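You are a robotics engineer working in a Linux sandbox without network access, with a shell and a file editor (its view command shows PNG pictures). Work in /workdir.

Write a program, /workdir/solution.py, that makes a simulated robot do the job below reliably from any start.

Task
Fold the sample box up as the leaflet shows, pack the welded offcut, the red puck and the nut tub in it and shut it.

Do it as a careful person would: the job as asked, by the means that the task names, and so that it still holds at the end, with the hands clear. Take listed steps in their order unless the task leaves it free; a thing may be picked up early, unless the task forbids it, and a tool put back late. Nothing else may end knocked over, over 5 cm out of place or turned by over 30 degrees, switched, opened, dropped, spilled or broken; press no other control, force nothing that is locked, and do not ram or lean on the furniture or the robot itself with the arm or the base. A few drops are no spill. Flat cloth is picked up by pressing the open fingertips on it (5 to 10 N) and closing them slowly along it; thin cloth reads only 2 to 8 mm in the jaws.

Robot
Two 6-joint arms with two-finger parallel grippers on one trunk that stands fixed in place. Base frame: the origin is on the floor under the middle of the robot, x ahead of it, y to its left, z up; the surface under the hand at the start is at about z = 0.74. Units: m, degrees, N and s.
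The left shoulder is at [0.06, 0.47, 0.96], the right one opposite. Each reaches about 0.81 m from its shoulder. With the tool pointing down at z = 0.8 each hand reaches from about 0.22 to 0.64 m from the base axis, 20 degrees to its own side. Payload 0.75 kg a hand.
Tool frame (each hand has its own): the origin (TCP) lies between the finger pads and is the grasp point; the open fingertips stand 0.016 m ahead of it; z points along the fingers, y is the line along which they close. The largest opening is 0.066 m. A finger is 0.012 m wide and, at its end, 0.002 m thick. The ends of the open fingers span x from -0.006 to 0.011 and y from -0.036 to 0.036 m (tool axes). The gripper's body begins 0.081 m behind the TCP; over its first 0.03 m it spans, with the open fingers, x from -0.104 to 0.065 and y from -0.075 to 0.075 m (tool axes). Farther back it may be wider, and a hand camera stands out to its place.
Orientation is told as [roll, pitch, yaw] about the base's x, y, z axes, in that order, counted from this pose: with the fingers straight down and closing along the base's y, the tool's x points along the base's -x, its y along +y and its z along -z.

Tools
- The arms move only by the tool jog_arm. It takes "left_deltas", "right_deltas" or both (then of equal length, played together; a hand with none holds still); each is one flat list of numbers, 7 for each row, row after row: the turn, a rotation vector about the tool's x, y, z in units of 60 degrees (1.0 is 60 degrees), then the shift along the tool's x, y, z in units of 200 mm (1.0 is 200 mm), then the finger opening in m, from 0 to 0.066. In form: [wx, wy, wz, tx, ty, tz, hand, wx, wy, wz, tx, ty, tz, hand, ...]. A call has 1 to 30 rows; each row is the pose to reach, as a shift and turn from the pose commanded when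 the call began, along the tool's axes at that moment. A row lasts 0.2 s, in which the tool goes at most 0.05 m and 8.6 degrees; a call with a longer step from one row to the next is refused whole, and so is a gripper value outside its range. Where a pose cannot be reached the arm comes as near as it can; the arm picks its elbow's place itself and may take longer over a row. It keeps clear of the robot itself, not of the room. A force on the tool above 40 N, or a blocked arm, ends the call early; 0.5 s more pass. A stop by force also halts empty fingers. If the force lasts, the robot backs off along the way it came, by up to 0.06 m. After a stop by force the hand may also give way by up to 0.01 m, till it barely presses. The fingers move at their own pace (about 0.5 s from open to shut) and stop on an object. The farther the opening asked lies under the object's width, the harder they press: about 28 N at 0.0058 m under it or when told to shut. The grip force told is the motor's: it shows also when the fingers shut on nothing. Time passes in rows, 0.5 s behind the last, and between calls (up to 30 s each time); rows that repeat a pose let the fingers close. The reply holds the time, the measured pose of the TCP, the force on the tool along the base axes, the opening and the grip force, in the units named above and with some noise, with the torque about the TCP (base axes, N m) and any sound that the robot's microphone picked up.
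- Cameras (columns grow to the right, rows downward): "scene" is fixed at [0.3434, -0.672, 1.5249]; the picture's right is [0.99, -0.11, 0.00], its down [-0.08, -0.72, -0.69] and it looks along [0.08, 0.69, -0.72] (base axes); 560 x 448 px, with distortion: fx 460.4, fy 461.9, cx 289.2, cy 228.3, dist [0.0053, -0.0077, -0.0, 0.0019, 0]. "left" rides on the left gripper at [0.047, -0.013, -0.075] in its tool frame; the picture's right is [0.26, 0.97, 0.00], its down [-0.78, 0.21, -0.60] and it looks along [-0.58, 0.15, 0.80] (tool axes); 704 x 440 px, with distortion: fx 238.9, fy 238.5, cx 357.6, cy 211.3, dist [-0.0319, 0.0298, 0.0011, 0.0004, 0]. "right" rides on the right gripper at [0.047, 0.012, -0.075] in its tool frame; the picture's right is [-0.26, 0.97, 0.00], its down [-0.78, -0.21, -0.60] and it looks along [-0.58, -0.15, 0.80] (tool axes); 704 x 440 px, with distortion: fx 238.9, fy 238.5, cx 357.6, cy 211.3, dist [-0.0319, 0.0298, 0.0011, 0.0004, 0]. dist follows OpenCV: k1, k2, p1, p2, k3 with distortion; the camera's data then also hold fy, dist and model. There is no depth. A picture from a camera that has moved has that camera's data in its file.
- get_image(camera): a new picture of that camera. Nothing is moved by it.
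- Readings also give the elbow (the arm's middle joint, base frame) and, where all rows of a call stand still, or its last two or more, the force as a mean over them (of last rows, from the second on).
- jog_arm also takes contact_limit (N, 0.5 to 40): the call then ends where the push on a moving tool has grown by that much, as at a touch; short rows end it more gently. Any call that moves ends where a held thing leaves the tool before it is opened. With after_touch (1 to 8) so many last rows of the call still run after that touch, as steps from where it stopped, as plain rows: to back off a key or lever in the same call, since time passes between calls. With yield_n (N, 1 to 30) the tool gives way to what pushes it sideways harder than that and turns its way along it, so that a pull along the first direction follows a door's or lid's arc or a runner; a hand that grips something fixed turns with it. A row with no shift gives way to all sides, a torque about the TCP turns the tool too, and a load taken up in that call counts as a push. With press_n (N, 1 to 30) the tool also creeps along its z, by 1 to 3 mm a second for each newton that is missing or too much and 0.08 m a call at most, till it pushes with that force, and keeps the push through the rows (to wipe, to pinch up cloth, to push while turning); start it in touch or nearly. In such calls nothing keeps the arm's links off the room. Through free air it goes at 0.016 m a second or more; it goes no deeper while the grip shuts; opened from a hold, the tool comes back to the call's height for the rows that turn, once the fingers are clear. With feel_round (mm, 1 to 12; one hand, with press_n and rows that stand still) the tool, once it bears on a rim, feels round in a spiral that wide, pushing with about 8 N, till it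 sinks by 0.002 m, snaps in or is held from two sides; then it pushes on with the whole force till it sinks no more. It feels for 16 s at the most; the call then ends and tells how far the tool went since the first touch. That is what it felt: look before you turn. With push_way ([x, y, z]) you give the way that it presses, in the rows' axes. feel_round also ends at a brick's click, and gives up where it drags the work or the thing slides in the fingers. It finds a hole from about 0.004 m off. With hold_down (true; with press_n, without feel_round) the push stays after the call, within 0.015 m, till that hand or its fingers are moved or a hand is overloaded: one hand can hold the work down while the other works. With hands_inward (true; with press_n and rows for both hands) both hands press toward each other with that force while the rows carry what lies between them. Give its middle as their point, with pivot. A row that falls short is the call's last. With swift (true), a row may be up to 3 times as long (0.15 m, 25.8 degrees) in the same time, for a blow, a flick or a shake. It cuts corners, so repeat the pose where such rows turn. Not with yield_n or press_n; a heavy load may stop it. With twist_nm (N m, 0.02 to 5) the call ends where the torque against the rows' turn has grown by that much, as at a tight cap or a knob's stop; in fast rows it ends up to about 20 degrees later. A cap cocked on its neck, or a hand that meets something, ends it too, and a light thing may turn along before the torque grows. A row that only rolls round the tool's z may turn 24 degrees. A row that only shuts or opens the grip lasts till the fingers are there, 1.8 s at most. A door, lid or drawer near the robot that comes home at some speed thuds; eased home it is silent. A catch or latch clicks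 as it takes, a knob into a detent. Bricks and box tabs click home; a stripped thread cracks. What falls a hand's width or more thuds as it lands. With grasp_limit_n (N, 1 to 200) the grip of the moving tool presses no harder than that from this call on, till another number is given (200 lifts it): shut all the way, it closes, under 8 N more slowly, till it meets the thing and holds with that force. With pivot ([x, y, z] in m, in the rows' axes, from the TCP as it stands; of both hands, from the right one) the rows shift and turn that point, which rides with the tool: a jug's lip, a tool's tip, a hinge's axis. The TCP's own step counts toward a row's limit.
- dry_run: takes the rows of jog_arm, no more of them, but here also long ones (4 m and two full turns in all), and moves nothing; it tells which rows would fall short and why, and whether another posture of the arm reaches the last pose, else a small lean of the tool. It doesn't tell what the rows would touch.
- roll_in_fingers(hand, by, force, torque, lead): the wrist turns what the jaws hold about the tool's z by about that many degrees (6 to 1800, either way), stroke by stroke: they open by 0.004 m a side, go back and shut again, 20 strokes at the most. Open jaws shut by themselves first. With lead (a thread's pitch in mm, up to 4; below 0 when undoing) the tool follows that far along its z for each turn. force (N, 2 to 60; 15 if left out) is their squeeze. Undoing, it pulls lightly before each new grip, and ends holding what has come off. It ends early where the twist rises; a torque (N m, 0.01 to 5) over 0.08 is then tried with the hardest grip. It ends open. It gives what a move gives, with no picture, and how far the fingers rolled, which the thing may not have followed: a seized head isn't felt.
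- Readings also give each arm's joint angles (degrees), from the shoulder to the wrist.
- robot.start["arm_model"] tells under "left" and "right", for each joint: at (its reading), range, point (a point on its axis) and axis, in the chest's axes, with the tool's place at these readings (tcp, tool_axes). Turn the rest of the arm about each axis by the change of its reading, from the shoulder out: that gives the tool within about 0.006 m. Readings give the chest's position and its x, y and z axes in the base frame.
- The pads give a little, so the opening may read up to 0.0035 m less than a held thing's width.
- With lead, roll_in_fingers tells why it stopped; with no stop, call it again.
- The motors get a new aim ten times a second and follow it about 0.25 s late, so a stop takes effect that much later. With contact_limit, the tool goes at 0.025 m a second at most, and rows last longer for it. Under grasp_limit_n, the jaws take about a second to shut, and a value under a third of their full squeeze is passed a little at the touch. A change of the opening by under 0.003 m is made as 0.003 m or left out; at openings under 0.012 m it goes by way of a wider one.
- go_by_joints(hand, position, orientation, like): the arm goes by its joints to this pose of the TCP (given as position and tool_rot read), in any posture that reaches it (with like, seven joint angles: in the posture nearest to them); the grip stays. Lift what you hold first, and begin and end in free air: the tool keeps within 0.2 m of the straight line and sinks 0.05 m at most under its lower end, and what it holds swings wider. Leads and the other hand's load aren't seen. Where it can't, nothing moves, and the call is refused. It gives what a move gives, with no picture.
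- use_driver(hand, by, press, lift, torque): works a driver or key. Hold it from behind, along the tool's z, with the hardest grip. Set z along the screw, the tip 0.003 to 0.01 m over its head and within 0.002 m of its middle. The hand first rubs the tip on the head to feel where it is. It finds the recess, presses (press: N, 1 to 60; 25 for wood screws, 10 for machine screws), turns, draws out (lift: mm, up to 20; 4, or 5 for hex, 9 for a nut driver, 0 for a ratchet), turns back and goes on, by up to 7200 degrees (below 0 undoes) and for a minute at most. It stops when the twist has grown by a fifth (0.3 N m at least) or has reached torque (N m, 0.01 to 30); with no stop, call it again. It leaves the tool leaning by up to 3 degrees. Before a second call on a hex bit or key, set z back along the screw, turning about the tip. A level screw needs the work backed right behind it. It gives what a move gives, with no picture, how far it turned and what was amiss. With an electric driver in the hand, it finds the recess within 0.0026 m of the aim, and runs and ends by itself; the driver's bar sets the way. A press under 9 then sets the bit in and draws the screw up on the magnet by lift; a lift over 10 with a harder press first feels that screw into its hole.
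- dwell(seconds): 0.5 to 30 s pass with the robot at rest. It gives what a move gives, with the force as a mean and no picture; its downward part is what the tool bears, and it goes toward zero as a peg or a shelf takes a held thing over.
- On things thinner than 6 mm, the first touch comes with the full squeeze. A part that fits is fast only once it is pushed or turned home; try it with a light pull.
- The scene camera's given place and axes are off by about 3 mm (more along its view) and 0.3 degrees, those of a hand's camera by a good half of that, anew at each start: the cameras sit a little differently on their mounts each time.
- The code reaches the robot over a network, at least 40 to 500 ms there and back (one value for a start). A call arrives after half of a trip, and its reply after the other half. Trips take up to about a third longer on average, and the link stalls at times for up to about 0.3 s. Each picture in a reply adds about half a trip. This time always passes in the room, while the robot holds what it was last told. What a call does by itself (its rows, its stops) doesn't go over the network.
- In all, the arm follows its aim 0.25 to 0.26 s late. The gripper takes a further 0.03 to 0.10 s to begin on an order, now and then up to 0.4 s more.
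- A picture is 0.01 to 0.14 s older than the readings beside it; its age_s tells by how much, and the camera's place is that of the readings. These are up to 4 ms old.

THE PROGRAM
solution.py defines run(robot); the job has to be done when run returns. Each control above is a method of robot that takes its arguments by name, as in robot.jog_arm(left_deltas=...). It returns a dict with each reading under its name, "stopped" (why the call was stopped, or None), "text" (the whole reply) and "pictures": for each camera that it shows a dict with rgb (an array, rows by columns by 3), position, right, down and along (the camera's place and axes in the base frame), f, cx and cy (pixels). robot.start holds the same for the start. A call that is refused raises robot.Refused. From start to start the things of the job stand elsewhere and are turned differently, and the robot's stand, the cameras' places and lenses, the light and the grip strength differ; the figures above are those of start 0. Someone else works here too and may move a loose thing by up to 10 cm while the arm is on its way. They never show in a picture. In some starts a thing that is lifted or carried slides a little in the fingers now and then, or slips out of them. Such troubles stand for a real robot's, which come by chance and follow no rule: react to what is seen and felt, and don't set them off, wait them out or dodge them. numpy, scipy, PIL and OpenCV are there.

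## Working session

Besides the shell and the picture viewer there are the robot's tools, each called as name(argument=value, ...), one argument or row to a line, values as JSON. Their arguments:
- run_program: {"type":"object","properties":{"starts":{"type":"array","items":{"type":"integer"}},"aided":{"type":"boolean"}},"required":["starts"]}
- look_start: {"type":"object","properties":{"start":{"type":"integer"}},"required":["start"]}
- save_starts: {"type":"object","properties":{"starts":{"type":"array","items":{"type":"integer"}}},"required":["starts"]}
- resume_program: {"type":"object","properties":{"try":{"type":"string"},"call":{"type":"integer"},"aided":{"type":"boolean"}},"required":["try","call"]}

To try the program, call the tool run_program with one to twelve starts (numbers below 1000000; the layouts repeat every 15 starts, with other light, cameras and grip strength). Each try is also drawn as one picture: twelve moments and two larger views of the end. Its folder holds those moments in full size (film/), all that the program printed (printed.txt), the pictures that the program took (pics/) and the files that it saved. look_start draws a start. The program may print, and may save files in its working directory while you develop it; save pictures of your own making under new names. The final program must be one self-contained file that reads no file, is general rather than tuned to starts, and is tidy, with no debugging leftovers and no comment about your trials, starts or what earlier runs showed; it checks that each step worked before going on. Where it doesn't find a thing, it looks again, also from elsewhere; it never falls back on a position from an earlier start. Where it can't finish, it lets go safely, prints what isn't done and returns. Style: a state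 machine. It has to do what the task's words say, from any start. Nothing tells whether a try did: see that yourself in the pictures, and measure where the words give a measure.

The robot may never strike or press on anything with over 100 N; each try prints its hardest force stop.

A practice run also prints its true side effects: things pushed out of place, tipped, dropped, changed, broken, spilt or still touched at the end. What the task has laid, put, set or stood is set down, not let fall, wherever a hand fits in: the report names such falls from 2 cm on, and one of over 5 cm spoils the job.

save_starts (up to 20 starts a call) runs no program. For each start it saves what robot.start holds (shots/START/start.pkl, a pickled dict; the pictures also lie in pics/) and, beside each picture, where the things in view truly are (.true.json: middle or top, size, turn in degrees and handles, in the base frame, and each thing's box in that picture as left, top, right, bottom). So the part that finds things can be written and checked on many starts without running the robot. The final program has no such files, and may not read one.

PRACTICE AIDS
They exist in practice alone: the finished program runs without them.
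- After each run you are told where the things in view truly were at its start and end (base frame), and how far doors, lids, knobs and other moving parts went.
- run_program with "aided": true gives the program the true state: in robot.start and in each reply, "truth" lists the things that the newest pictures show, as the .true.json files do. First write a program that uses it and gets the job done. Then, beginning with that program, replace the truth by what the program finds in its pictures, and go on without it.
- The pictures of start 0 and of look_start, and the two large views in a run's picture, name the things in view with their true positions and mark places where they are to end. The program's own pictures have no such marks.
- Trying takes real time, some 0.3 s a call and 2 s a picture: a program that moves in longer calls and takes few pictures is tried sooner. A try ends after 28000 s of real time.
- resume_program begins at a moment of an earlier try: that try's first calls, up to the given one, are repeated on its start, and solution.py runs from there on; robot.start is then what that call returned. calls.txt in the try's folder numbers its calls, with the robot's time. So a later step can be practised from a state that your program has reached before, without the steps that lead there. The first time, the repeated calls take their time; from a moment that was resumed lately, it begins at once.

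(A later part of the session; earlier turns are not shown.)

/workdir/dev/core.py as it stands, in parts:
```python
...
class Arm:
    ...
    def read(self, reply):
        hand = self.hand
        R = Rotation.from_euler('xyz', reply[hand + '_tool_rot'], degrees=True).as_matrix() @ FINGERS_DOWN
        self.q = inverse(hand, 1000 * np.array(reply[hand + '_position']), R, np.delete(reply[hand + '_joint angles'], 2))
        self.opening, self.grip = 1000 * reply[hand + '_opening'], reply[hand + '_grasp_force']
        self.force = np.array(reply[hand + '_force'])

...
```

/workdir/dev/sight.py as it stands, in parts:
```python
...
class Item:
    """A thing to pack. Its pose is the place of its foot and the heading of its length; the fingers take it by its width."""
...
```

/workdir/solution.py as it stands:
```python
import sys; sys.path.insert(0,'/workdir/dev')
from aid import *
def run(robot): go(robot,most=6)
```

```bash
cd /workdir/dev; cat build.py; sed -n 1,330p core.py
```

```text
"""concatenate the modules into the self-contained solution.py (dev lines stripped)"""
import re,sys
HEAD='''"""Folds the roll-end sample box as its leaflet shows, packs the offcut, the puck and the nut tub, and shuts the lid.

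The box is tracked as a hinged model that is fitted to the cameras' pictures, together with the errors of the
arms' readings. `Job`, at the end of the file, is the state machine.
"""
'''
out=HEAD
for m in ('core','sight','steps','lid','job'):
    lines=[l for l in open(f'/workdir/dev/{m}.py').read().split('\n') if not l.rstrip().endswith('# dev') and not re.match(r'from (core|sight|steps|lid) import \*',l)]
    out+='\n'.join(lines).strip('\n')+'\n\n\n'
out=out.rstrip('\n')+'\n'
compile(out,'solution.py','exec')
open(sys.argv[1] if len(sys.argv)>1 else '/workdir/solution.py','w').write(out)
print(len(out.split('\n')),'lines')
import contextlib
import itertools
import re

import cv2
import numpy as np
from scipy.ndimage import map_coordinates
from scipy.optimize import least_squares
from scipy.spatial.distance import cdist
from scipy.spatial.transform import Rotation

# Lengths are in millimetres, angles in degrees and forces in newtons throughout.

HANDS = ('left', 'right')
X, Y, Z = np.eye(3)
TABLE = 740.0


def other(hand):
    return 'left' if hand == 'right' else 'right'


def vec(*v):
    return np.array(v, float)


def unit(v):
    return np.asarray(v, float) / np.linalg.norm(v)


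def rot(v):
    """Rotation matrix of a rotation vector."""
    return cv2.Rodrigues(np.radians(np.asarray(v, float)))[0]


def rotvec(R):
    return Rotation.from_matrix(R).as_rotvec(degrees=True)


def sin(a):
    return np.sin(np.radians(a))


def cos(a):
    return np.cos(np.radians(a))


def atan2(y, x):
    return np.degrees(np.arctan2(y, x))


def acos(c):
    return np.degrees(np.arccos(np.clip(c, -1, 1)))


def wrap(a):
    return (a + 180) % 360 - 180


def orthonormal(M):
    u, _, vt = np.linalg.svd(np.asarray(M, float))
    return u @ vt


def frame(z, y):
    """Tool axes with the fingers along z, closing as nearly along y as can be."""
    z = unit(z)
    y = unit(y - z * (z @ y))
    return np.c_[np.cross(y, z), y, z]


# ---------------------------------------------------------------- arm kinematics

SHOULDER = {'left': vec(60, 470, 960), 'right': vec(60, -470, 960)}
JOINT_SIGN = {'left': -1.0, 'right': 1.0}
UPPER_ARM, ELBOW_BEND, FOREARM, WRIST_TO_TCP = np.hypot(300, 60), atan2(60, 300), 300.0, 199.7
FLANGE = np.array([[0, 0, 1.0], [0, 1, 0], [-1, 0, 0]])
FINGERS_DOWN = np.diag([-1.0, 1.0, -1.0])
JOINT_RANGE = np.array([[-175, 175], [-104, 70], [2, 178], [-175, 175], [-105, 126], [-175, 175]])
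EASY_RANGE = np.array([[-160, 160], [-96, 66], [6, 170], [-145, 145], [8, 118], [-162, 162]])
DEGREE_WORTH = vec(2, 1.5, 1.5, 2, 2, 2)                             # what a degree to a joint's limit counts in mm of room
JOINT_STIFFNESS = 1000 * np.radians(vec(48, 280, 280, 78, 40, 10))   # N mm a degree


def forward(hand, q):
    """TCP, tool axes, and the Jacobian (shift and turn of the TCP for a degree of each joint)."""
    s = JOINT_SIGN[hand]
    waist = rot(Z * s * q[0])
    elbow = SHOULDER[hand] + waist @ rot(Y * (q[1] + ELBOW_BEND)) @ Z * UPPER_ARM
    forearm = waist @ rot(Y * (q[1] + q[2] - 90))
    wrist = elbow + forearm @ X * FOREARM
    rolled = forearm @ rot(X * s * q[3])
    R = rolled @ rot(Y * q[4]) @ rot(X * s * q[5]) @ FLANGE
    p = wrist + WRIST_TO_TCP * R[:, 2]
    axes = np.array([s * Z, waist @ Y, waist @ Y, s * forearm @ X, rolled @ Y, s * R[:, 2]])
    arms = p - np.array([SHOULDER[hand], SHOULDER[hand], elbow, wrist, wrist, wrist])
    return p, R, np.r_[np.radians(np.cross(axes, arms)).T, axes.T]


def inverse(hand, p, R, near=None):
    s = JOINT_SIGN[hand]
    w = p - WRIST_TO_TCP * R[:, 2] - SHOULDER[hand]
    d = np.linalg.norm(w)
    waist = atan2(w[1], w[0])
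    shoulder = atan2(np.hypot(w[0], w[1]), w[2]) - ELBOW_BEND \
        - acos((UPPER_ARM ** 2 + d * d - FOREARM ** 2) / (2 * UPPER_ARM * d))
    elbow = acos((d * d - UPPER_ARM ** 2 - FOREARM ** 2) / (2 * UPPER_ARM * FOREARM)) + ELBOW_BEND
    M = (rot(Z * waist) @ rot(Y * (shoulder + elbow - 90))).T @ R @ FLANGE.T
    q = vec(s * waist, shoulder, elbow, s * atan2(M[1, 0], -M[2, 0]), acos(M[0, 0]), s * atan2(M[0, 1], M[0, 2]))
    flipped = np.r_[q[:3], wrap(q[3] + 180), -q[4], wrap(q[5] + 180)]
    return flipped if near is not None and abs(flipped - near).sum() < abs(q - near).sum() else q


def stretch(hand, p, R):
    """Distance from the shoulder to the wrist."""
    return np.linalg.norm(p - WRIST_TO_TCP * R[:, 2] - SHOULDER[hand])


def servo_lag(q):
    """How far each joint rests from its command: a sag, and half the width of its friction band."""
    reach = UPPER_ARM * sin(q[1] + ELBOW_BEND) + FOREARM * sin(q[1] + q[2])
    lowering, raising = 0.22, 1.65 + (reach - 380) * 0.005
    return vec(0, (raising + lowering) / 2, 0.42, 0, 0.1, 0), vec(0.08, (raising - lowering) / 2, 0.55, 0.2, 0.25, 0.15)


# ---------------------------------------------------------------- the box

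CARD = 3.0


class Panel:
    """A piece of the blank. Box axes: from the middle of the base, y toward the lid, z up from the table."""

    def __init__(self, parent, pivot, axis, outline):
        self.parent, self.axis = parent, np.asarray(axis, float)
        self.pivot = vec(*pivot, CARD / 2)
        self.outline = np.array(outline, float)


def whole(half):
    return half + [(-x, y) for x, y in half[::-1]]


def lay_out_blank():
    panels = {
        'base': Panel(None, (0, 0), Z, whole([(84, -59.2), (84, 59)])),
        'front': Panel('base', (0, -59.2), -X, whole([(84, -59.2), (85.5, -64), (85.5, -96.4)])),
        'top': Panel('front', (0, -96.4), -X, whole([(81.2, -96.4), (81.2, -103.1)])),
        'inner': Panel('top', (0, -103.1), -X, whole([(81.2, -103.1), (78.4, -138), (63, -138), (61.6, -141),
                                                      (30, -141), (28.6, -138)])),
        'back': Panel('base', (0, 59), X, whole([(84, 59), (84, 96)])),
        'lid': Panel('back', (0, 96), X, whole([(79.7, 96), (79.7, 204)])),
        'flap': Panel('lid', (0, 204), X, whole([(74.5, 204), (63.3, 232.7)])),
    }
    for s in (1, -1):
        def mirrored(points):
            return [(s * x, y) for x, y in points]
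        panels['side', s] = Panel('base', (84 * s, 0), -s * Y, mirrored([(84, -56.2), (120.9, -56.2), (120.9, 56.2), (84, 56.2)]))
        panels['front ear', s] = Panel(('side', s), (0, -55.7), -X, mirrored([(87, -56.2), (87, -103), (109, -103), (119, -83), (119, -56.2)]))
        panels['back ear', s] = Panel(('side', s), (0, 55.7), X, mirrored([(87, 56.2), (87, 100.1), (109, 100.1), (119, 80.2), (119, 56.2)]))
        panels['wing', s] = Panel('lid', (79.5 * s, 0), -s * Y, mirrored([(79.7, 197.5), (108.4, 186.5), (108.4, 134.6), (102.8, 122.9), (96.9, 113.7),
                                                                          (91.2, 107.7), (85.2, 103.8), (79.7, 102.7)]))
    return panels


PANELS = lay_out_blank()
NAMES = list(PANELS)
HINGES = NAMES[1:]


def chain(name):
    return [] if name == 'base' else chain(PANELS[name].parent) + [name]


MOVED_BY = {name: [number for number, panel in enumerate(NAMES) if name in chain(panel)] for name in HINGES}


def place_panels(angles, origin=np.zeros(3), axes=np.eye(3)):
    """Rotation and shift that take each panel from the flat blank to its place."""
    placed = {'base': (axes, origin)}
    for name in HINGES:
        panel = PANELS[name]
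        R, t = placed[panel.parent]
        turn = rot(panel.axis * angles.get(name, 0.0))
        placed[name] = (R @ turn, t + R @ (panel.pivot - turn @ panel.pivot))
    return placed


def inside(outline, points):
    a, b = outline, np.roll(outline, -1, 0)
    x, y = points[:, :1], points[:, 1:2]
    crossing = a[:, 0] + (y - a[:, 1]) * (b[:, 0] - a[:, 0]) / (b[:, 1] - a[:, 1] + 1e-12)
    return (((a[:, 1] > y) != (b[:, 1] > y)) & (x < crossing)).sum(1) % 2 == 1


def sample_edges(step=4.0):
    """Points along the panels' edges: panel number, place on the blank, and outward normal."""
    rows = []
    for number, panel in enumerate(PANELS.values()):
        for a, b in zip(panel.outline, np.roll(panel.outline, -1, 0)):
            length = np.linalg.norm(b - a)
            if length < 8:
                continue
            normal = vec(b[1] - a[1], a[0] - b[0]) / length
            if inside(panel.outline, ((a + b) / 2 + normal)[None])[0]:
                normal = -normal
            for share in np.linspace(2.5 / length, 1 - 2.5 / length, max(2, int(length / step))):
                rows.append((number, *(a + (b - a) * share), CARD / 2, *normal, 0))
    rows = np.array(rows)
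    return rows[:, 0].astype(int), rows[:, 1:4], rows[:, 4:7]


EDGE_PANEL, EDGE_POINT, EDGE_NORMAL = sample_edges()


def cast(placed, eye, targets):
    """For each ray from the eye to a target and each panel: at what share of the way the ray meets it (inf if never)."""
    hits = np.full((len(targets), len(NAMES)), np.inf)
    for number, name in enumerate(NAMES):
        R, t = placed[name]
        start = (eye - t) @ R
        ways = (targets - eye) @ R
        for level in (CARD, 0.0) if start[2] < CARD / 2 else (0.0, CARD):
            share = (level - start[2]) / (ways[:, 2] + 1e-12)
            met = (share > 0) & inside(PANELS[name].outline, start[:2] + share[:, None] * ways[:, :2])
            hits[met, number] = share[met]
    return hits


# ---------------------------------------------------------------- cameras

MOUNT = {
    'left': (vec(47, -12.5, -75), orthonormal([[0.2574, -0.7752, -0.5769], [0.9663, 0.2064, 0.1537], [0, -0.597, 0.8022]])),
    'right': (vec(47, 12.5, -75), orthonormal([[-0.2554, -0.7753, -0.5777], [0.9668, -0.2052, -0.152], [0, -0.5973, 0.802]])),
}
TIP = vec(3.5, 0, 16.4)   # middle of the closed fingertips, in tool axes


class View:
    """A picture, with the lens and the place of its camera; for a hand's camera, also the hand and its joints' readings."""

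    def __init__(self, picture, gain=1, hand=None, q=None):
        self.rgb, self.hand, self.q = np.float32(gain) * picture['rgb'], hand, q
        self.eye = 1000 * np.array(picture['position'], float)
        self.axes = orthonormal(np.array([picture['right'], picture['down'], picture['along']]).T)
        self.told = self.eye, self.axes
        self.K = np.array([[picture['f'], 0, picture['cx']], [0, picture.get('fy', picture['f']), picture['cy']], [0, 0, 1.0]])
        self.dist = np.array(picture.get('dist', np.zeros(5)), float)

    def project(self, points):
        c = (points - self.eye) @ self.axes
        depth = np.maximum(c[..., 2], 0.1)
        x, y = c[..., 0] / depth, c[..., 1] / depth
        k1, k2, p1, p2, k3 = self.dist
        r2 = np.minimum(x * x + y * y, 6)
        gain = 1 + r2 * (k1 + r2 * (k2 + r2 * k3))
        u = x * gain + 2 * p1 * x * y + p2 * (r2 + 2 * x * x)
        v = y * gain + p1 * (r2 + 2 * y * y) + 2 * p2 * x * y
        return np.stack([self.K[0, 0] * u + self.K[0, 2], self.K[1, 1] * v + self.K[1, 2]], -1)

    def rays(self, pixels):
        flat = cv2.undistortPointsIter(np.asarray(pixels, float).reshape(-1, 1, 2), self.K, self.dist, None, None, (3, 30, 1e-9))
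        return np.c_[flat.reshape(-1, 2), np.ones(len(flat))] @ self.axes.T

    def on_level(self, pixels, z):
        rays = self.rays(pixels)
        return self.eye + rays * ((z - self.eye[2]) / rays[:, 2])[:, None]

    def colours(self, pixels):
        at = [pixels[..., 1], pixels[..., 0]]
        return np.stack([map_coordinates(self.rgb[..., k], at, order=1) for k in range(3)], -1)

    def normals(self, points, along, outward):
        """Pixels of points on edges, and the edges' outward normals in the picture."""
        pixels = self.project(points)
        tangent = self.project(points + 0.1 * along) - pixels
        normal = np.c_[tangent[:, 1], -tangent[:, 0]] / (np.linalg.norm(tangent, axis=1)[:, None] + 1e-9)
        return pixels, normal * np.sign(((self.project(points + 0.1 * outward) - pixels) * normal).sum(1))[:, None]

    def find_steps(self, pixels, normals, reach, accept, least=7):
        """How far along each normal the nearest step in colour lies that `accept` allows, of at least some strength (nan if none)."""
        half = 5
        offsets = np.arange(-np.ceil(reach.max()) - half / 2, np.ceil(reach.max()) + half / 2 + 0.1, 0.5)
        across = np.c_[normals[:, 1], -normals[:, 0]][:, None]
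        line = pixels[:, None] + offsets[None, :, None] * normals[:, None]
        colour = sum(self.colours(line + k * across) for k in (-1, 0, 1)) / 3
        within, beyond = colour[:, :-2 * half], colour[:, 2 * half:]
        middle = offsets[half:-half]
        strength = np.linalg.norm(colour[:, half + 2:2 - half] - colour[:, half - 2:-half - 2], axis=-1)
        peak = np.zeros(strength.shape, bool)
        peak[:, 1:-1] = (strength[:, 1:-1] >= strength[:, :-2]) & (strength[:, 1:-1] >= strength[:, 2:])
        allowed = peak & accept(within, beyond) & (abs(middle) <= reach[:, None]) & (strength > least)
        score = np.where(allowed, np.minimum(strength, 40) * (1.3 - abs(middle) / reach[:, None]), 0)
        best, rows = np.clip(score.argmax(1), 1, len(middle) - 2), np.arange(len(pixels))
        a, b, c = (strength[rows, best + k] for k in (-1, 0, 1))
        found = middle[best] + 0.25 * (a - c) / np.minimum(a - 2 * b + c, -1e-6)
        return np.where(score.max(1) > 0, found, np.nan)


def is_dark(c):
    return c.max(-1) < 62


def is_card(c):
    r, g, b = np.moveaxis(c, -1, 0)
    return (r > 1.05 * g) & (r < 1.5 * g) & (b < 0.9 * g) & (b > 0.45 * g) & (r > 55)


def is_green(c):
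    r, g, b = np.moveaxis(c, -1, 0)
    return (g > 1.17 * r) & (g > b) & (g > 30)


def is_red(c):
    r, g, b = np.moveaxis(c, -1, 0)
    return (r > 1.3 * b) & (r + 1.2 * b > 2.5 * g) & (r > 55)


def is_yellow(c):
    r, g, b = np.moveaxis(c, -1, 0)
    return (b < 0.53 * g) & (r > 0.9 * g) & (r < 1.7 * g - 0.9 * b) & (g > 70)


def is_steel(c):
    return (c[..., 2] > 0.72 * c[..., 0]) & ~is_green(c) & ~is_red(c)


def is_colourless(c):
    return ~(is_green(c) | is_card(c) | is_red(c) | is_yellow(c))
```

```bash
cd /workdir/dev; python3 build.py; cd ..; python3 - <<'X'
import ast,re,collections
s=open('solution.py').read(); t=ast.parse(s)
words=collections.Counter(re.findall(r'[A-Za-z_]\w*',s))
for n in ast.walk(t):
    if isinstance(n,(ast.FunctionDef,ast.ClassDef)) and words[n.name]<2 and not n.name.startswith('__'): print('unused def',n.name)
for n in t.body:
    if isinstance(n,ast.Assign):
        for x in ast.walk(n):
            if isinstance(x,ast.Name) and isinstance(x.ctx,ast.Store) and words[x.id]<2: print('unused const',x.id)
# unused locals and attributes only stored
for f in ast.walk(t):
    if isinstance(f,ast.FunctionDef):
        st={x.id for x in ast.walk(f) if isinstance(x,ast.Name) and isinstance(x.ctx,ast.Store)}|{a.arg for a in f.args.args}
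        ld={x.id for x in ast.walk(f) if isinstance(x,ast.Name) and isinstance(x.ctx,ast.Load)}
        u=st-ld-{'_','self','cls'}
        if u: print('unused local',f.name,u)
sa={x.attr for x in ast.walk(t) if isinstance(x,ast.Attribute) and isinstance(x.ctx,ast.Store)}
la={x.attr for x in ast.walk(t) if isinstance(x,ast.Attribute) and isinstance(x.ctx,ast.Load)}
print('attrs only stored',sa-la)
defs={n.name for n in ast.walk(t) if isinstance(n,ast.FunctionDef)}|sa
print('self attrs never defined',{x.attr for x in ast.walk(t) if isinstance(x,ast.Attribute) and isinstance(x.value,ast.Name) and x.value.id=='self'}-defs)
print('longest line',max(map(len,s.split('\n'))))
X
grep -nE "open\(|pickle|truth|imwrite|# dev|print\(|trial[s]? (run|showed)|start [0-9]|sleep|sys\." solution.py; python3 -m pyflakes solution.py 2>&1 | head
```

```text
2379 lines
attrs only stored {'force'}
self attrs never defined set()
longest line 151
2146:                print(f'{state}: {trouble}')
2203:        print(f'Not done: {self.interrupted.replace("_", " ")}, and what follows it.')
2374:        print('The box is folded, packed and shut.')
python3.13: No module named pyflakes
```

```bash
cd /workdir; sed -n '/^class Trouble/,/^# ---------------------------------------------------------------- finding things/p' solution.py | head -330
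```

```text
class Trouble(Exception):
    """A move or a step did not go as planned."""


class Aim:
    """What a hand is to do: its TCP, tool axes, finger opening, and the force that it puts on something with a finger."""

    def __init__(self, p, R, opening, push=(0, 0, 0), finger=0):
        self.p, self.R, self.opening, self.push, self.finger = np.asarray(p, float), R, opening, np.asarray(push, float), finger

    @staticmethod
    def tip(point, R, opening, finger=0, push=(0, 0, 0)):
        """With the end of one finger (+1 or -1), or the middle between both (0), at a point."""
        return Aim(point - R @ (TIP + Y * finger * opening / 2), R, opening, push, finger)

    def fingertip(self, finger=0):
        return self.p + self.R @ (TIP + Y * finger * self.opening / 2)

    def but(self, shift=(0, 0, 0), opening=None, push=None):
        return Aim(self.p + shift, self.R, self.opening if opening is None else opening, self.push if push is None else push, self.finger)

    def lowest_tip(self):
        slope = self.R[2, 1] * self.opening
        return self.fingertip(-np.sign(slope) * (abs(slope) > 0.5))

    def toward(self, goal, share):
        def mix(a, b):
            return a + (b - a) * share
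        return Aim(mix(self.p, goal.p), self.R @ rot(share * rotvec(self.R.T @ goal.R)),
                   mix(self.opening, goal.opening), mix(self.push, goal.push), goal.finger)


class Arm:
    def __init__(self, hand, reply):
        self.hand = hand
        self.read(reply)
        self.wanted = self.q.copy()                    # joint readings aimed at
        self.sent = self.q - servo_lag(self.q)[0]      # joint angles of the last command
        self.way = np.zeros(6)                         # which way each joint last went
        self.aimed_opening, self.push = min(self.opening, OPEN), np.zeros(3)
        self.resting = self.q.copy()                   # `wanted`, without the part that makes the push
        self.lead = np.zeros(6)                        # added to the command to overcome a load

    def read(self, reply):
        hand = self.hand
        R = Rotation.from_euler('xyz', reply[hand + '_tool_rot'], degrees=True).as_matrix() @ FINGERS_DOWN
        self.q = inverse(hand, 1000 * np.array(reply[hand + '_position']), R, np.delete(reply[hand + '_joint angles'], 2))
        self.opening, self.grip = 1000 * reply[hand + '_opening'], reply[hand + '_grasp_force']
        self.force = np.array(reply[hand + '_force'])

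    def command(self, belief, aim):
        """The joint angles and the opening to command for an aim, led so as to make up for the joints' sag and friction."""
        self.resting = q = belief.joints(self.hand, aim.p, aim.R, self.resting)
        load = np.r_[aim.push / np.radians(1), np.cross(aim.fingertip(aim.finger) - aim.p, aim.push)]
        q = q + forward(self.hand, q)[2].T @ load / JOINT_STIFFNESS
        self.way = np.clip(self.way + (q - self.wanted) / 0.15, -1, 1)
        sag, band = servo_lag(q)
        self.wanted, self.sent = q, q + self.lead - sag + band * self.way * max(0, 1 - np.linalg.norm(aim.push) / 14)
        self.aimed_opening, self.push = aim.opening, aim.push
        return np.r_[self.sent, aim.opening]

    def settle(self):
        """In free air the readings tell where the command really lies."""
        sag, band = servo_lag(self.q)
        middle = self.q - sag
        self.sent = np.where(abs(self.way) > 0.99, middle + band * self.way,
                             np.clip(self.sent, middle - 1.3 * band, middle + 1.3 * band))
        self.wanted = self.q.copy()

    def lean_in(self, gain=0.9):
        """Lead the command by what a load has held the joints back."""
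        self.lead = np.clip(self.lead + gain * (self.resting - self.q), -MOST_LEAD, MOST_LEAD)

    def halt(self, overloaded):
        self.sent, self.wanted, self.resting = self.q.copy(), self.q.copy(), self.q.copy()
        self.way, self.push, self.lead = np.zeros(6), np.zeros(3), self.lead * (not overloaded)


def way_between(hand, a, b, step, turn):
    """How many rows a hand needs from one aim to another, and its aim at each share of the way.
    Where the forearm has to roll far, the tool turns as the joints take it."""
    first, last = inverse(hand, a.p, a.R), inverse(hand, b.p, b.R)
    angle = np.linalg.norm(rotvec(a.R.T @ b.R))

    def aim_at(share):
        aim = a.toward(b, share)
        if max(abs(last - first)[[3, 5]]) > 40:
            aim.R = forward(hand, first + (last - first) * share)[1] if share < 1 else b.R
        return aim if share == 1 else within_reach(hand, aim)
    return max(np.linalg.norm(b.p - a.p) / step, angle / turn, abs(last - first).max() / 12, np.linalg.norm(b.push - a.push) / 4), aim_at


def rows_needed(hand, a, b):
    """How many rows jog_arm needs from one command to another."""
    (p, R, _), (next_p, next_R, _) = forward(hand, a[:6]), forward(hand, b[:6])
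    return max(np.linalg.norm(next_p - p) / 44, np.linalg.norm(rotvec(R.T @ next_R)) / 7.8, abs(b - a)[:6].max() / 16)


def jog_rows(hand, commands):
    """The rows that take a hand from the first of some commands through the others."""
    start, axes, _ = forward(hand, commands[0][:6])
    rows = []
    for command in commands[1:]:
        p, R, _ = forward(hand, command[:6])
        rows += [*rotvec(axes.T @ R) / 60, *(p - start) @ axes / 200, np.clip(command[6], 0, OPEN) / 1000]
    return [float(value) for value in rows]


def shares(count):
    count = max(1, int(np.ceil(count - 1e-6)))
    return np.arange(1, count + 1) / count


class Body:
    """The robot: moves its hands to aims given in true places, and keeps the belief up to date with its pictures."""

    def __init__(self, robot):
        self.robot = robot
        self.arms = {hand: Arm(hand, robot.start) for hand in HANDS}
        self.gains = {camera: white_balance(picture) for camera, picture in robot.start['pictures'].items()}
        self.belief = Belief()
        self.clicks = 0

    def call(self, control, **arguments):
        reply = getattr(self.robot, control)(**arguments)
        self.clicks += str(reply.get('heard')).count('click')
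        if 'left_position' in reply:
            for arm in self.arms.values():
                arm.read(reply)
        return reply

    def aim(self, hand):
        arm = self.arms[hand]
        return Aim(*self.belief.tool(hand, arm.resting)[:2], arm.aimed_opening, arm.push)

    def actual(self, hand):
        arm = self.arms[hand]
        return Aim(*self.belief.tool(hand, arm.q)[:2], arm.opening)

    def move(self, paths, step=25.0, turn=6.0, stay=0, free=False, **options):
        """Take each hand through its list of aims (of equal length), at most `step` mm and `turn` degrees a row.
        Work on the card is taken up again after a stop; a stop in free air is trouble."""
        present = {hand: self.aim(hand) for hand in HANDS}
        at_work = 'contact_limit' not in options and (not free or any(present[hand].push.any() for hand in paths))
        rows = self.rows_through([dict(zip(paths, aims)) for aims in zip(*paths.values())], step, turn)
        self.vet(rows)
        for hand in paths:
            self.arms[hand].lead *= not free
        for chances in (2, 1, 0):
            done, stop = self.play(rows + rows[-1:] * stay, options)
            if not stop:
                break
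            if not (chances and at_work):
                raise Trouble(stop)
            rows = self.rows_through([{**present, **row} for row in rows[done:] or rows[-1:]], step, turn)
        for hand in paths if free else ():
            self.arms[hand].settle()

    def rows_through(self, stations, step, turn):
        stations, rows = [{hand: self.aim(hand) for hand in stations[0]}, *stations], []
        for before, after in zip(stations, stations[1:]):
            counts, ways = zip(*(way_between(hand, before[hand], after[hand], step, turn) for hand in after))
            rows += [{hand: way(share) for hand, way in zip(after, ways)} for share in shares(max(counts))]
        return rows

    def vet(self, rows):
        """Make sure that some rows of aims neither take a hand beyond its reach nor the arms into each other."""
        present = {hand: self.aim(hand) for hand in HANDS}
        least = min(gap_between_arms(present), 0) - 4
        for row in rows:
            for hand, aim in row.items():
                if not reachable(hand, aim) and reachable(hand, present[hand]):
                    raise Trouble(f'the {hand} hand cannot reach {aim.p.round()}')
            if gap_between_arms({**present, **row}) < least:
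                raise Trouble('the arms would meet')

    def play(self, rows, options):
        """Send rows of aims to the robot. Returns how many of them were done, and why it stopped, if it did."""
        hands = list(rows[0])
        commands, numbers = [np.array([np.r_[self.arms[hand].sent, self.arms[hand].aimed_opening] for hand in hands])], [0]
        for number, row in enumerate(rows):
            last, new = commands[-1], np.array([self.arms[hand].command(self.belief, row[hand]) for hand in hands])
            for share in shares(max(map(rows_needed, hands, last, new))):
                commands.append(last + (new - last) * share)
                numbers.append(number)
        for first in range(0, len(commands) - 1, 30):
            batch = np.array(commands[first:first + 31])
            stop = self.jog({hand: jog_rows(hand, batch[:, k]) for k, hand in enumerate(hands)}, options)
            if stop:
                told = re.search(r'in row (\d+)', stop)
                return numbers[first + min(int(told[1]) if told else 1, len(batch) - 1)], stop
        return len(rows), None

    def jog(self, rows, options):
        """Returns why the robot stopped the move, if it did; both arms then rest where they are."""
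        try:
            reply = self.call('jog_arm', **{hand + '_deltas': deltas for hand, deltas in rows.items()}, **options)
            fault = 'an arm fell short' if not reply['stopped'] and any('out of reach' in key for key in reply) else None
        except self.robot.Refused as refusal:
            fault = str(refusal)
        for hand in rows if fault else HANDS if reply['stopped'] else ():
            self.arms[hand].halt(bool(fault) or 'force' in reply['stopped'])
        if fault:
            raise Trouble(fault)
        return reply['stopped']

    def miss(self, hand):
        return np.linalg.norm(self.actual(hand).p - self.aim(hand).p)

    def reach(self, goals, within=1.5, **options):
        """Move through free air, and correct until the hands are there."""
        for _ in range(3):
            self.move({hand: [goal] for hand, goal in goals.items()}, free=True, **options)
            goals = {hand: goal for hand, goal in goals.items() if self.miss(hand) > within}
            if not goals:
                break

    def shove(self, paths, **options):
        """Move against a light load, and make up for how far the hands were held back."""
        self.move(paths, **options)
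        for hand in paths:
            self.arms[hand].lean_in()

    def view(self, camera):
        picture = self.call('get_image', camera=camera)['pictures'][camera]
        view = View(picture, self.gains[camera], *((camera, self.arms[camera].q) if camera in HANDS else ()))
        self.belief.seat(view)
        return view


def within_reach(hand, aim):
    """The aim, drawn toward the shoulder if it lies too far from it."""
    excess = stretch(hand, aim.p, aim.R) - 594
    return aim.but(unit(SHOULDER[hand] - (aim.p - WRIST_TO_TCP * aim.R[:, 2])) * excess) if excess > 0 else aim


def reachable(hand, aim, margin=0.0):
    q = inverse(hand, aim.p, aim.R)
    return stretch(hand, aim.p, aim.R) < 600 - margin \
        and bool(((q > JOINT_RANGE[:, 0] + 2 + margin / 2) & (q < JOINT_RANGE[:, 1] - 2 - margin / 2)).all())


# ---------------------------------------------------------------- room for the hands

FINGER_SPHERES = np.array([(x, s * y, z, r) for x, y, z, r in (
    (-1.5, 4.3, 4, 4), (6.5, 4.3, 4, 4), (-4.5, 7.7, -10, 6), (7.5, 7.7, -10, 6), (-8, 13, -30, 9.5), (8, 13, -30, 9.5), (0, 21, -57, 19))
    for s in (1, -1)])
BODY_SPHERES = np.array([(0, y, -97, 22) for y in (-55, -28, 0, 28, 55)]
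                        + [(-84, 0, -104, 29), (-48, 0, -115, 24), (48, 0, -86, 24), (0, 0, -135, 36), (0, 0, -170, 36), (0, 0, -200, 40)], float)
HAND_SPHERES = np.r_[FINGER_SPHERES, BODY_SPHERES]
JAW_SIDE = np.r_[np.sign(FINGER_SPHERES[:, 1]), np.zeros(len(BODY_SPHERES))]
FOREARM_SHARES = np.linspace(0.16, 1, 6)
RADII = np.r_[HAND_SPHERES[:, 3], np.full(len(FOREARM_SHARES), 40)]
GAP_WORTH = np.where(RADII < 10, 4, 2)   # the fingers are placed more surely than the wrist


def arm_spheres(hand, aim):
    """The gripper without the last of its fingertips, the wrist and the forearm, as rows of centre and radius."""
    centres = aim.p + (HAND_SPHERES[:, :3] + np.outer(JAW_SIDE, Y) * aim.opening / 2) @ aim.R.T
    wrist = aim.p - WRIST_TO_TCP * aim.R[:, 2]
    span, way = np.linalg.norm(wrist - SHOULDER[hand]), unit(wrist - SHOULDER[hand])
    bend = acos((UPPER_ARM ** 2 + span ** 2 - FOREARM ** 2) / (2 * UPPER_ARM * span))
    elbow = SHOULDER[hand] + UPPER_ARM * (way * cos(bend) + unit(Z - way * way[2]) * sin(bend))
    return np.c_[np.r_[centres, wrist + np.outer(FOREARM_SHARES, elbow - wrist)], RADII]


def gap_between_arms(aims):
    return gap_between(*(arm_spheres(hand, aims[hand]) for hand in HANDS))


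def gaps(spheres, others):
    return (cdist(spheres[:, :3], others[:, :3]) - others[:, 3]).min(1, initial=np.inf) - spheres[:, 3]


def gap_between(spheres, others):
    return gaps(spheres, others).min()


def freedom(hand, aim, obstacles):
    """The least of the margins, in mm, that an aim leaves to the arm's limits, the table, the robot's plate and obstacles."""
    margin = 590 - stretch(hand, aim.p, aim.R)
    if margin <= 0:
        return margin
    q = inverse(hand, aim.p, aim.R)
    spheres = arm_spheres(hand, aim)
    centres, radii = spheres[:, :3], spheres[:, 3]
    to_plate = np.hypot(np.maximum(centres[:, 0] - 177, 0), np.maximum(centres[:, 2] - 830, 0)) - radii
    return min(margin, (DEGREE_WORTH * np.minimum(q - EASY_RANGE[:, 0], EASY_RANGE[:, 1] - q)).min(), to_plate.min() - 18,
               3 * ((centres[:, 2] - radii)[12:].min() - TABLE - 6), (GAP_WORTH * gaps(spheres, obstacles)).min())


def tool_axes(across, lean=0.0, roll=0.0, flip=1):
    """Fingers that close along the level direction `across`, with the wrist first leaned along
    Z x across by `lean` and then rolled toward `across` by `roll`. Finger `flip` is on the side of `across`."""
    along = np.cross(Z, across)
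    return rot(along * roll) @ frame(-Z * cos(lean) - along * sin(lean), flip * across)


def touch(point, R, opening, finger=0, push=(0, 0, 0), normal=Z):
    """The aim that brings the foremost corner of a fingertip to a point of a surface with that normal."""
    corners = np.array([(x, y * s, 0) for x in (-4.8, 4.8) for y in (0, 2.6) for s in ([finger] if finger else [1, -1])]) @ R.T
    return Aim.tip(point - normal * (corners @ normal).min(), R, opening, finger, push)


# ---------------------------------------------------------------- finding things by their outlines
```

```bash
cd /workdir/dev; grep -nE "\.grip\b" ../solution.py | cut -c1-140; python3 - <<'X'
s=open('core.py').read()
s=s.replace("""        self.opening, self.grip = 1000 * reply[hand + '_opening'], reply[hand + '_grasp_force']
        self.force = np.array(reply[hand + '_force'])
""","""        self.opening = 1000 * reply[hand + '_opening']
        self.grip, self.force = reply[hand + '_grasp_force'], np.array(reply[hand + '_force'])  # dev
""")
open('core.py','w').write(s)
X
python3 build.py; cd ..; grep -nE "\.force\b|arms\[.*\]\.grip|arm\.grip" solution.py; python3 -c "import solution; print('imports ok')"; rm -rf __pycache__; cp solution.py candidate3.py; md5sum solution.py
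```

```text
623:        self.opening, self.grip = 1000 * reply[hand + '_opening'], reply[hand + '_grasp_force']
1533:        end = next(angle for angle in range(int(self.start), 181) if angle >= goal or self.grip(angle)[0] >= self.most)
1536:        grips = [self.grip(angle) for angle in np.linspace(self.start, end, int((end - self.start) / 7) + 2)]
1583:            self.move({hand: [fold.aim(belief, fold.grip(fold.start)[0], OPEN), path[0]]}, turn=4, step=5, stay=2, grasp_limit_n=9)
2378 lines
imports ok
13bf0eb6350158133801e0dd4c387648  solution.py
```

run_program(
  starts=[210,211,212,213,214,215,216,217,218,219,220,221],
)

```text
start 210: the program ran to its end; ended at 1209 s after 671 calls; force stops 0; side effects: none; picture: runs/095_start210/film.png
truly, at the start (base frame, m): sample box middle [0.497, 0.087, 0.741], turned 167.0 degrees; welded offcut middle [0.389, -0.325, 0.751], turned -49.0 degrees; sample box inside top [0.497, 0.086, 0.743], turned 167.0 degrees; red puck middle [0.405, -0.226, 0.75], turned 108.0 degrees; nut tub middle [0.389, 0.312, 0.753], turned -104.0 degrees; sample box right lid wing middle [0.374, -0.041, 0.741], turned to 0.0 degrees (shut 90.0, open 0.0); sample box right side middle [0.397, 0.11, 0.741], turned to 0.0 degrees (shut 90.0, open 0.0); sample box right back ear middle [0.381, 0.035, 0.741], turned to 0.0 degrees (shut 90.0, open 0.0); sample box right front ear middle [0.415, 0.186, 0.741], turned to -0.0 degrees (shut 90.0, open 0.0); sample box lid flap middle [0.45, -0.126, 0.741], turned to 0.0 degrees (shut 90.0, open 0.0); sample box lid middle [0.465, -0.059, 0.741], turned to -0.0 degrees (shut 90.0, open 0.0); sample box back wall middle [0.481, 0.012, 0.741], turned to -0.0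 degrees (shut 90.0, open 0.0); sample box front wall middle [0.514, 0.163, 0.741], turned to -0.0 degrees (shut 90.0, open 0.0); sample box wall top middle [0.519, 0.185, 0.741], turned to -0.0 degrees (shut 90.0, open 0.0); sample box inner wall middle [0.524, 0.206, 0.741], turned to 0.0 degrees (shut 90.0, open 0.0); sample box left lid wing middle [0.555, -0.082, 0.741], turned to 0.0 degrees (shut 90.0, open 0.0)
truly, at the end (base frame, m): sample box inside top [0.411, 0.023, 0.743], turned -157.0 degrees; sample box wall top middle [0.389, 0.076, 0.779], turned to 82.9 degrees (shut 90.0, open 0.0); sample box front wall middle [0.388, 0.079, 0.76], turned to 89.2 degrees (shut 90.0, open 0.0); sample box inner wall middle [0.391, 0.072, 0.761], turned to 95.9 degrees (shut 90.0, open 0.0); sample box lid flap middle [0.392, 0.068, 0.758], turned to 82.6 degrees (shut 90.0, open 0.0); sample box back wall middle [0.434, -0.031, 0.76], turned to 86.8 degrees (shut 90.0, open 0.0); sample box right lid wing middle [0.34, -0.011, 0.762], turned to 90.1 degrees (shut 90.0, open 0.0); sample box right side middle [0.333, -0.008, 0.76], turned to 89.7 degrees (shut 90.0, open 0.0); sample box lid middle [0.414, 0.018, 0.775], turned to 96.6 degrees (shut 90.0, open 0.0); sample box left side middle [0.488, 0.057, 0.76], turned to 89.8 degrees (shut 90.0, open 0.0)
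truly, parts that move: sample box right lid wing turns from 90 (shut) to 0 (open) degrees: 0 at the start, 0 to 172 on the way, 90.1 at the end; sample box right side turns from 90 (shut) to 0 (open) degrees: 0 at the start, -0.5 to 137.9 on the way, 89.7 at the end; sample box right back ear turns from 90 (shut) to 0 (open) degrees: 0 at the start, -7.2 to 169.2 on the way, 89.2 at the end; sample box right front ear turns from 90 (shut) to 0 (open) degrees: -0 at the start, -48.2 to 147.4 on the way, 89.5 at the end; sample box lid flap turns from 90 (shut) to 0 (open) degrees: 0 at the start, 0 to 104.8 on the way, 82.6 at the end; sample box lid turns from 90 (shut) to 0 (open) degrees: -0 at the start, -3.6 to 96.6 on the way, 96.6 at the end; sample box back wall turns from 90 (shut) to 0 (open) degrees: -0 at the start, -9.1 to 90.8 on the way, 86.8 at the end; sample box front wall turns from 90 (shut) to 0 (open) degrees: -0 at the start, -0 to 91 on the way, 89.2 at the end
clear_table: the fingers did not close on the red puck
The box is folded, packed and shut.

start 211: the program ran to its end; ended at 1570 s after 753 calls; force stops 2, the hardest at 40 N; side effects: none; picture: runs/095_start211/film.png
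truly, at the start (base frame, m): sample box middle [0.441, 0.147, 0.741], turned 34.0 degrees; welded offcut middle [0.423, -0.087, 0.751], turned -68.0 degrees; sample box inside top [0.44, 0.148, 0.743], turned 34.0 degrees; red puck middle [0.566, -0.064, 0.75], turned 170.0 degrees; nut tub middle [0.31, 0.002, 0.753], turned -92.0 degrees; sample box left front ear middle [0.4, 0.025, 0.741], turned to 0.0 degrees (shut 90.0, open 0.0); sample box left back ear middle [0.314, 0.154, 0.741], turned to 0.0 degrees (shut 90.0, open 0.0); sample box left lid wing middle [0.279, 0.222, 0.741], turned to 0.0 degrees (shut 90.0, open 0.0); sample box left side middle [0.356, 0.09, 0.741], turned to 0.0 degrees (shut 90.0, open 0.0); sample box back wall middle [0.398, 0.211, 0.741], turned to -0.0 degrees (shut 90.0, open 0.0); sample box lid middle [0.358, 0.272, 0.741], turned to -0.0 degrees (shut 90.0, open 0.0); sample box inner wall middle [0.509, 0.046, 0.741], turned to 0.0 degrees (shut 90.0, open 0.0); sample box wall top middle [0.497, 0.064, 0.741], turned to -0.0 degrees (shut 90.0, open 0.0); sample box front wall middle [0.485, 0.082, 0.741], turned to -0.0 degrees (shut 90.0, open 0.0); sample box lid flap middle [0.32, 0.328, 0.741], turned to 0.0 degrees (shut 90.0, open 0.0); sample box right lid wing middle [0.433, 0.325, 0.741], turned to 0.0 degrees (shut 90.0, open 0.0)
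truly, at the end (base frame, m): sample box inside top [0.415, -0.018, 0.743], turned -22.0 degrees; sample box wall top middle [0.393, -0.071, 0.779], turned to 81.6 degrees (shut 90.0, open 0.0); box leaflet middle [0.622, 0.407, 0.873], turned -41.0 degrees; sample box front wall middle [0.392, -0.074, 0.76], turned to 89.2 degrees (shut 90.0, open 0.0); sample box inner wall middle [0.395, -0.068, 0.761], turned to 97.1 degrees (shut 90.0, open 0.0); sample box lid flap middle [0.397, -0.063, 0.759], turned to 82.6 degrees (shut 90.0, open 0.0); sample box left back ear middle [0.377, 0.056, 0.76], turned to 89.2 degrees (shut 90.0, open 0.0); sample box back wall middle [0.437, 0.037, 0.76], turned to 86.3 degrees (shut 90.0, open 0.0); sample box left lid wing middle [0.343, 0.016, 0.762], turned to 89.9 degrees (shut 90.0, open 0.0); sample box left side middle [0.337, 0.012, 0.76], turned to 90.0 degrees (shut 90.0, open 0.0); sample box lid middle [0.417, -0.012, 0.776], turned to 96.4 degrees (shut 90.0, open 0.0); sample box right side middle [0.492, -0.051, 0.76], turned to 89.7 degrees (shut 90.0, open 0.0); sample box right lid wing middle [0.49, -0.044, 0.762], turned to 92.2 degrees (shut 90.0, open 0.0)
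truly, parts that move: sample box left front ear turns from 90 (shut) to 0 (open) degrees: 0 at the start, -55 to 148 on the way, 89.4 at the end; sample box left back ear turns from 90 (shut) to 0 (open) degrees: 0 at the start, -15 to 172 on the way, 89.2 at the end; sample box left lid wing turns from 90 (shut) to 0 (open) degrees: 0 at the start, 0 to 172 on the way, 89.9 at the end; sample box left side turns from 90 (shut) to 0 (open) degrees: 0 at the start, -1.5 to 141.6 on the way, 90 at the end; sample box back wall turns from 90 (shut) to 0 (open) degrees: -0 at the start, -5 to 90.9 on the way, 86.3 at the end; sample box lid turns from 90 (shut) to 0 (open) degrees: -0 at the start, -0.4 to 96.4 on the way, 96.4 at the end; sample box inner wall turns from 90 (shut) to 0 (open) degrees: 0 at the start, -0.6 to 109.9 on the way, 97.1 at the end; sample box wall top turns from 90 (shut) to 0 (open) degrees: -0 at the start, -0.6 to 98.6 on the way, 81.6 at the end
pack: the welded offcut is not where it was
The box is folded, packed and shut.

start 212: the program ran to its end; ended at 1206 s after 667 calls; force stops 0; side effects: none; picture: runs/095_start212/film.png
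truly, at the start (base frame, m): sample box middle [0.377, 0.057, 0.741], turned 161.0 degrees; welded offcut middle [0.304, -0.361, 0.751], turned 99.0 degrees; sample box inside top [0.377, 0.055, 0.743], turned 161.0 degrees; red puck middle [0.383, -0.244, 0.75], turned 92.0 degrees; nut tub middle [0.313, 0.297, 0.753], turned 27.0 degrees; sample box right side middle [0.28, 0.091, 0.741], turned to 0.0 degrees (shut 90.0, open 0.0); sample box front wall middle [0.403, 0.13, 0.741], turned to -0.0 degrees (shut 90.0, open 0.0); sample box right front ear middle [0.307, 0.165, 0.741], turned to -0.0 degrees (shut 90.0, open 0.0); sample box wall top middle [0.41, 0.151, 0.741], turned to -0.0 degrees (shut 90.0, open 0.0); sample box back wall middle [0.352, -0.017, 0.741], turned to -0.0 degrees (shut 90.0, open 0.0); sample box lid flap middle [0.306, -0.149, 0.741], turned to 0.0 degrees (shut 90.0, open 0.0); sample box left lid wing middle [0.415, -0.118, 0.741], turned to 0.0 degrees (shut 90.0, open 0.0); sample box right back ear middle [0.256, 0.018, 0.741], turned to 0.0 degrees (shut 90.0, open 0.0); sample box inner wall middle [0.417, 0.171, 0.741], turned to 0.0 degrees (shut 90.0, open 0.0); sample box lid middle [0.328, -0.085, 0.741], turned to -0.0 degrees (shut 90.0, open 0.0); sample box left side middle [0.474, 0.023, 0.741], turned to 0.0 degrees (shut 90.0, open 0.0)
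truly, at the end (base frame, m): sample box inside top [0.412, 0.02, 0.743], turned -158.0 degrees; sample box wall top middle [0.39, 0.074, 0.779], turned to 82.6 degrees (shut 90.0, open 0.0); sample box front wall middle [0.389, 0.077, 0.76], turned to 89.2 degrees (shut 90.0, open 0.0); sample box inner wall middle [0.392, 0.07, 0.761], turned to 96.2 degrees (shut 90.0, open 0.0); sample box lid flap middle [0.393, 0.066, 0.758], turned to 82.2 degrees (shut 90.0, open 0.0); sample box lid middle [0.414, 0.015, 0.775], turned to 96.9 degrees (shut 90.0, open 0.0); sample box back wall middle [0.434, -0.034, 0.76], turned to 86.5 degrees (shut 90.0, open 0.0); sample box right lid wing middle [0.34, -0.014, 0.762], turned to 89.5 degrees (shut 90.0, open 0.0); sample box left side middle [0.489, 0.054, 0.76], turned to 89.9 degrees (shut 90.0, open 0.0); sample box right side middle [0.334, -0.01, 0.76], turned to 89.8 degrees (shut 90.0, open 0.0)
truly, parts that move: sample box right side turns from 90 (shut) to 0 (open) degrees: 0 at the start, -1.1 to 142.4 on the way, 89.8 at the end; sample box front wall turns from 90 (shut) to 0 (open) degrees: -0 at the start, -0 to 91.4 on the way, 89.2 at the end; sample box right front ear turns from 90 (shut) to 0 (open) degrees: -0 at the start, -53.2 to 150 on the way, 89.4 at the end; sample box wall top turns from 90 (shut) to 0 (open) degrees: -0 at the start, -0.5 to 98.5 on the way, 82.6 at the end; sample box back wall turns from 90 (shut) to 0 (open) degrees: -0 at the start, -9.9 to 90.9 on the way, 86.5 at the end; sample box lid flap turns from 90 (shut) to 0 (open) degrees: 0 at the start, 0 to 104.8 on the way, 82.2 at the end; sample box left lid wing turns from 90 (shut) to 0 (open) degrees: 0 at the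 start, 0 to 172 on the way, 91.7 at the end; sample box right back ear turns from 90 (shut) to 0 (open) degrees: 0 at the start, -17 to 172 on the way, 89.2 at the end
The box is folded, packed and shut.

start 213: the program ran to its end; ended at 1382 s after 719 calls; force stops 0; side effects: none; picture: runs/095_start213/film.png
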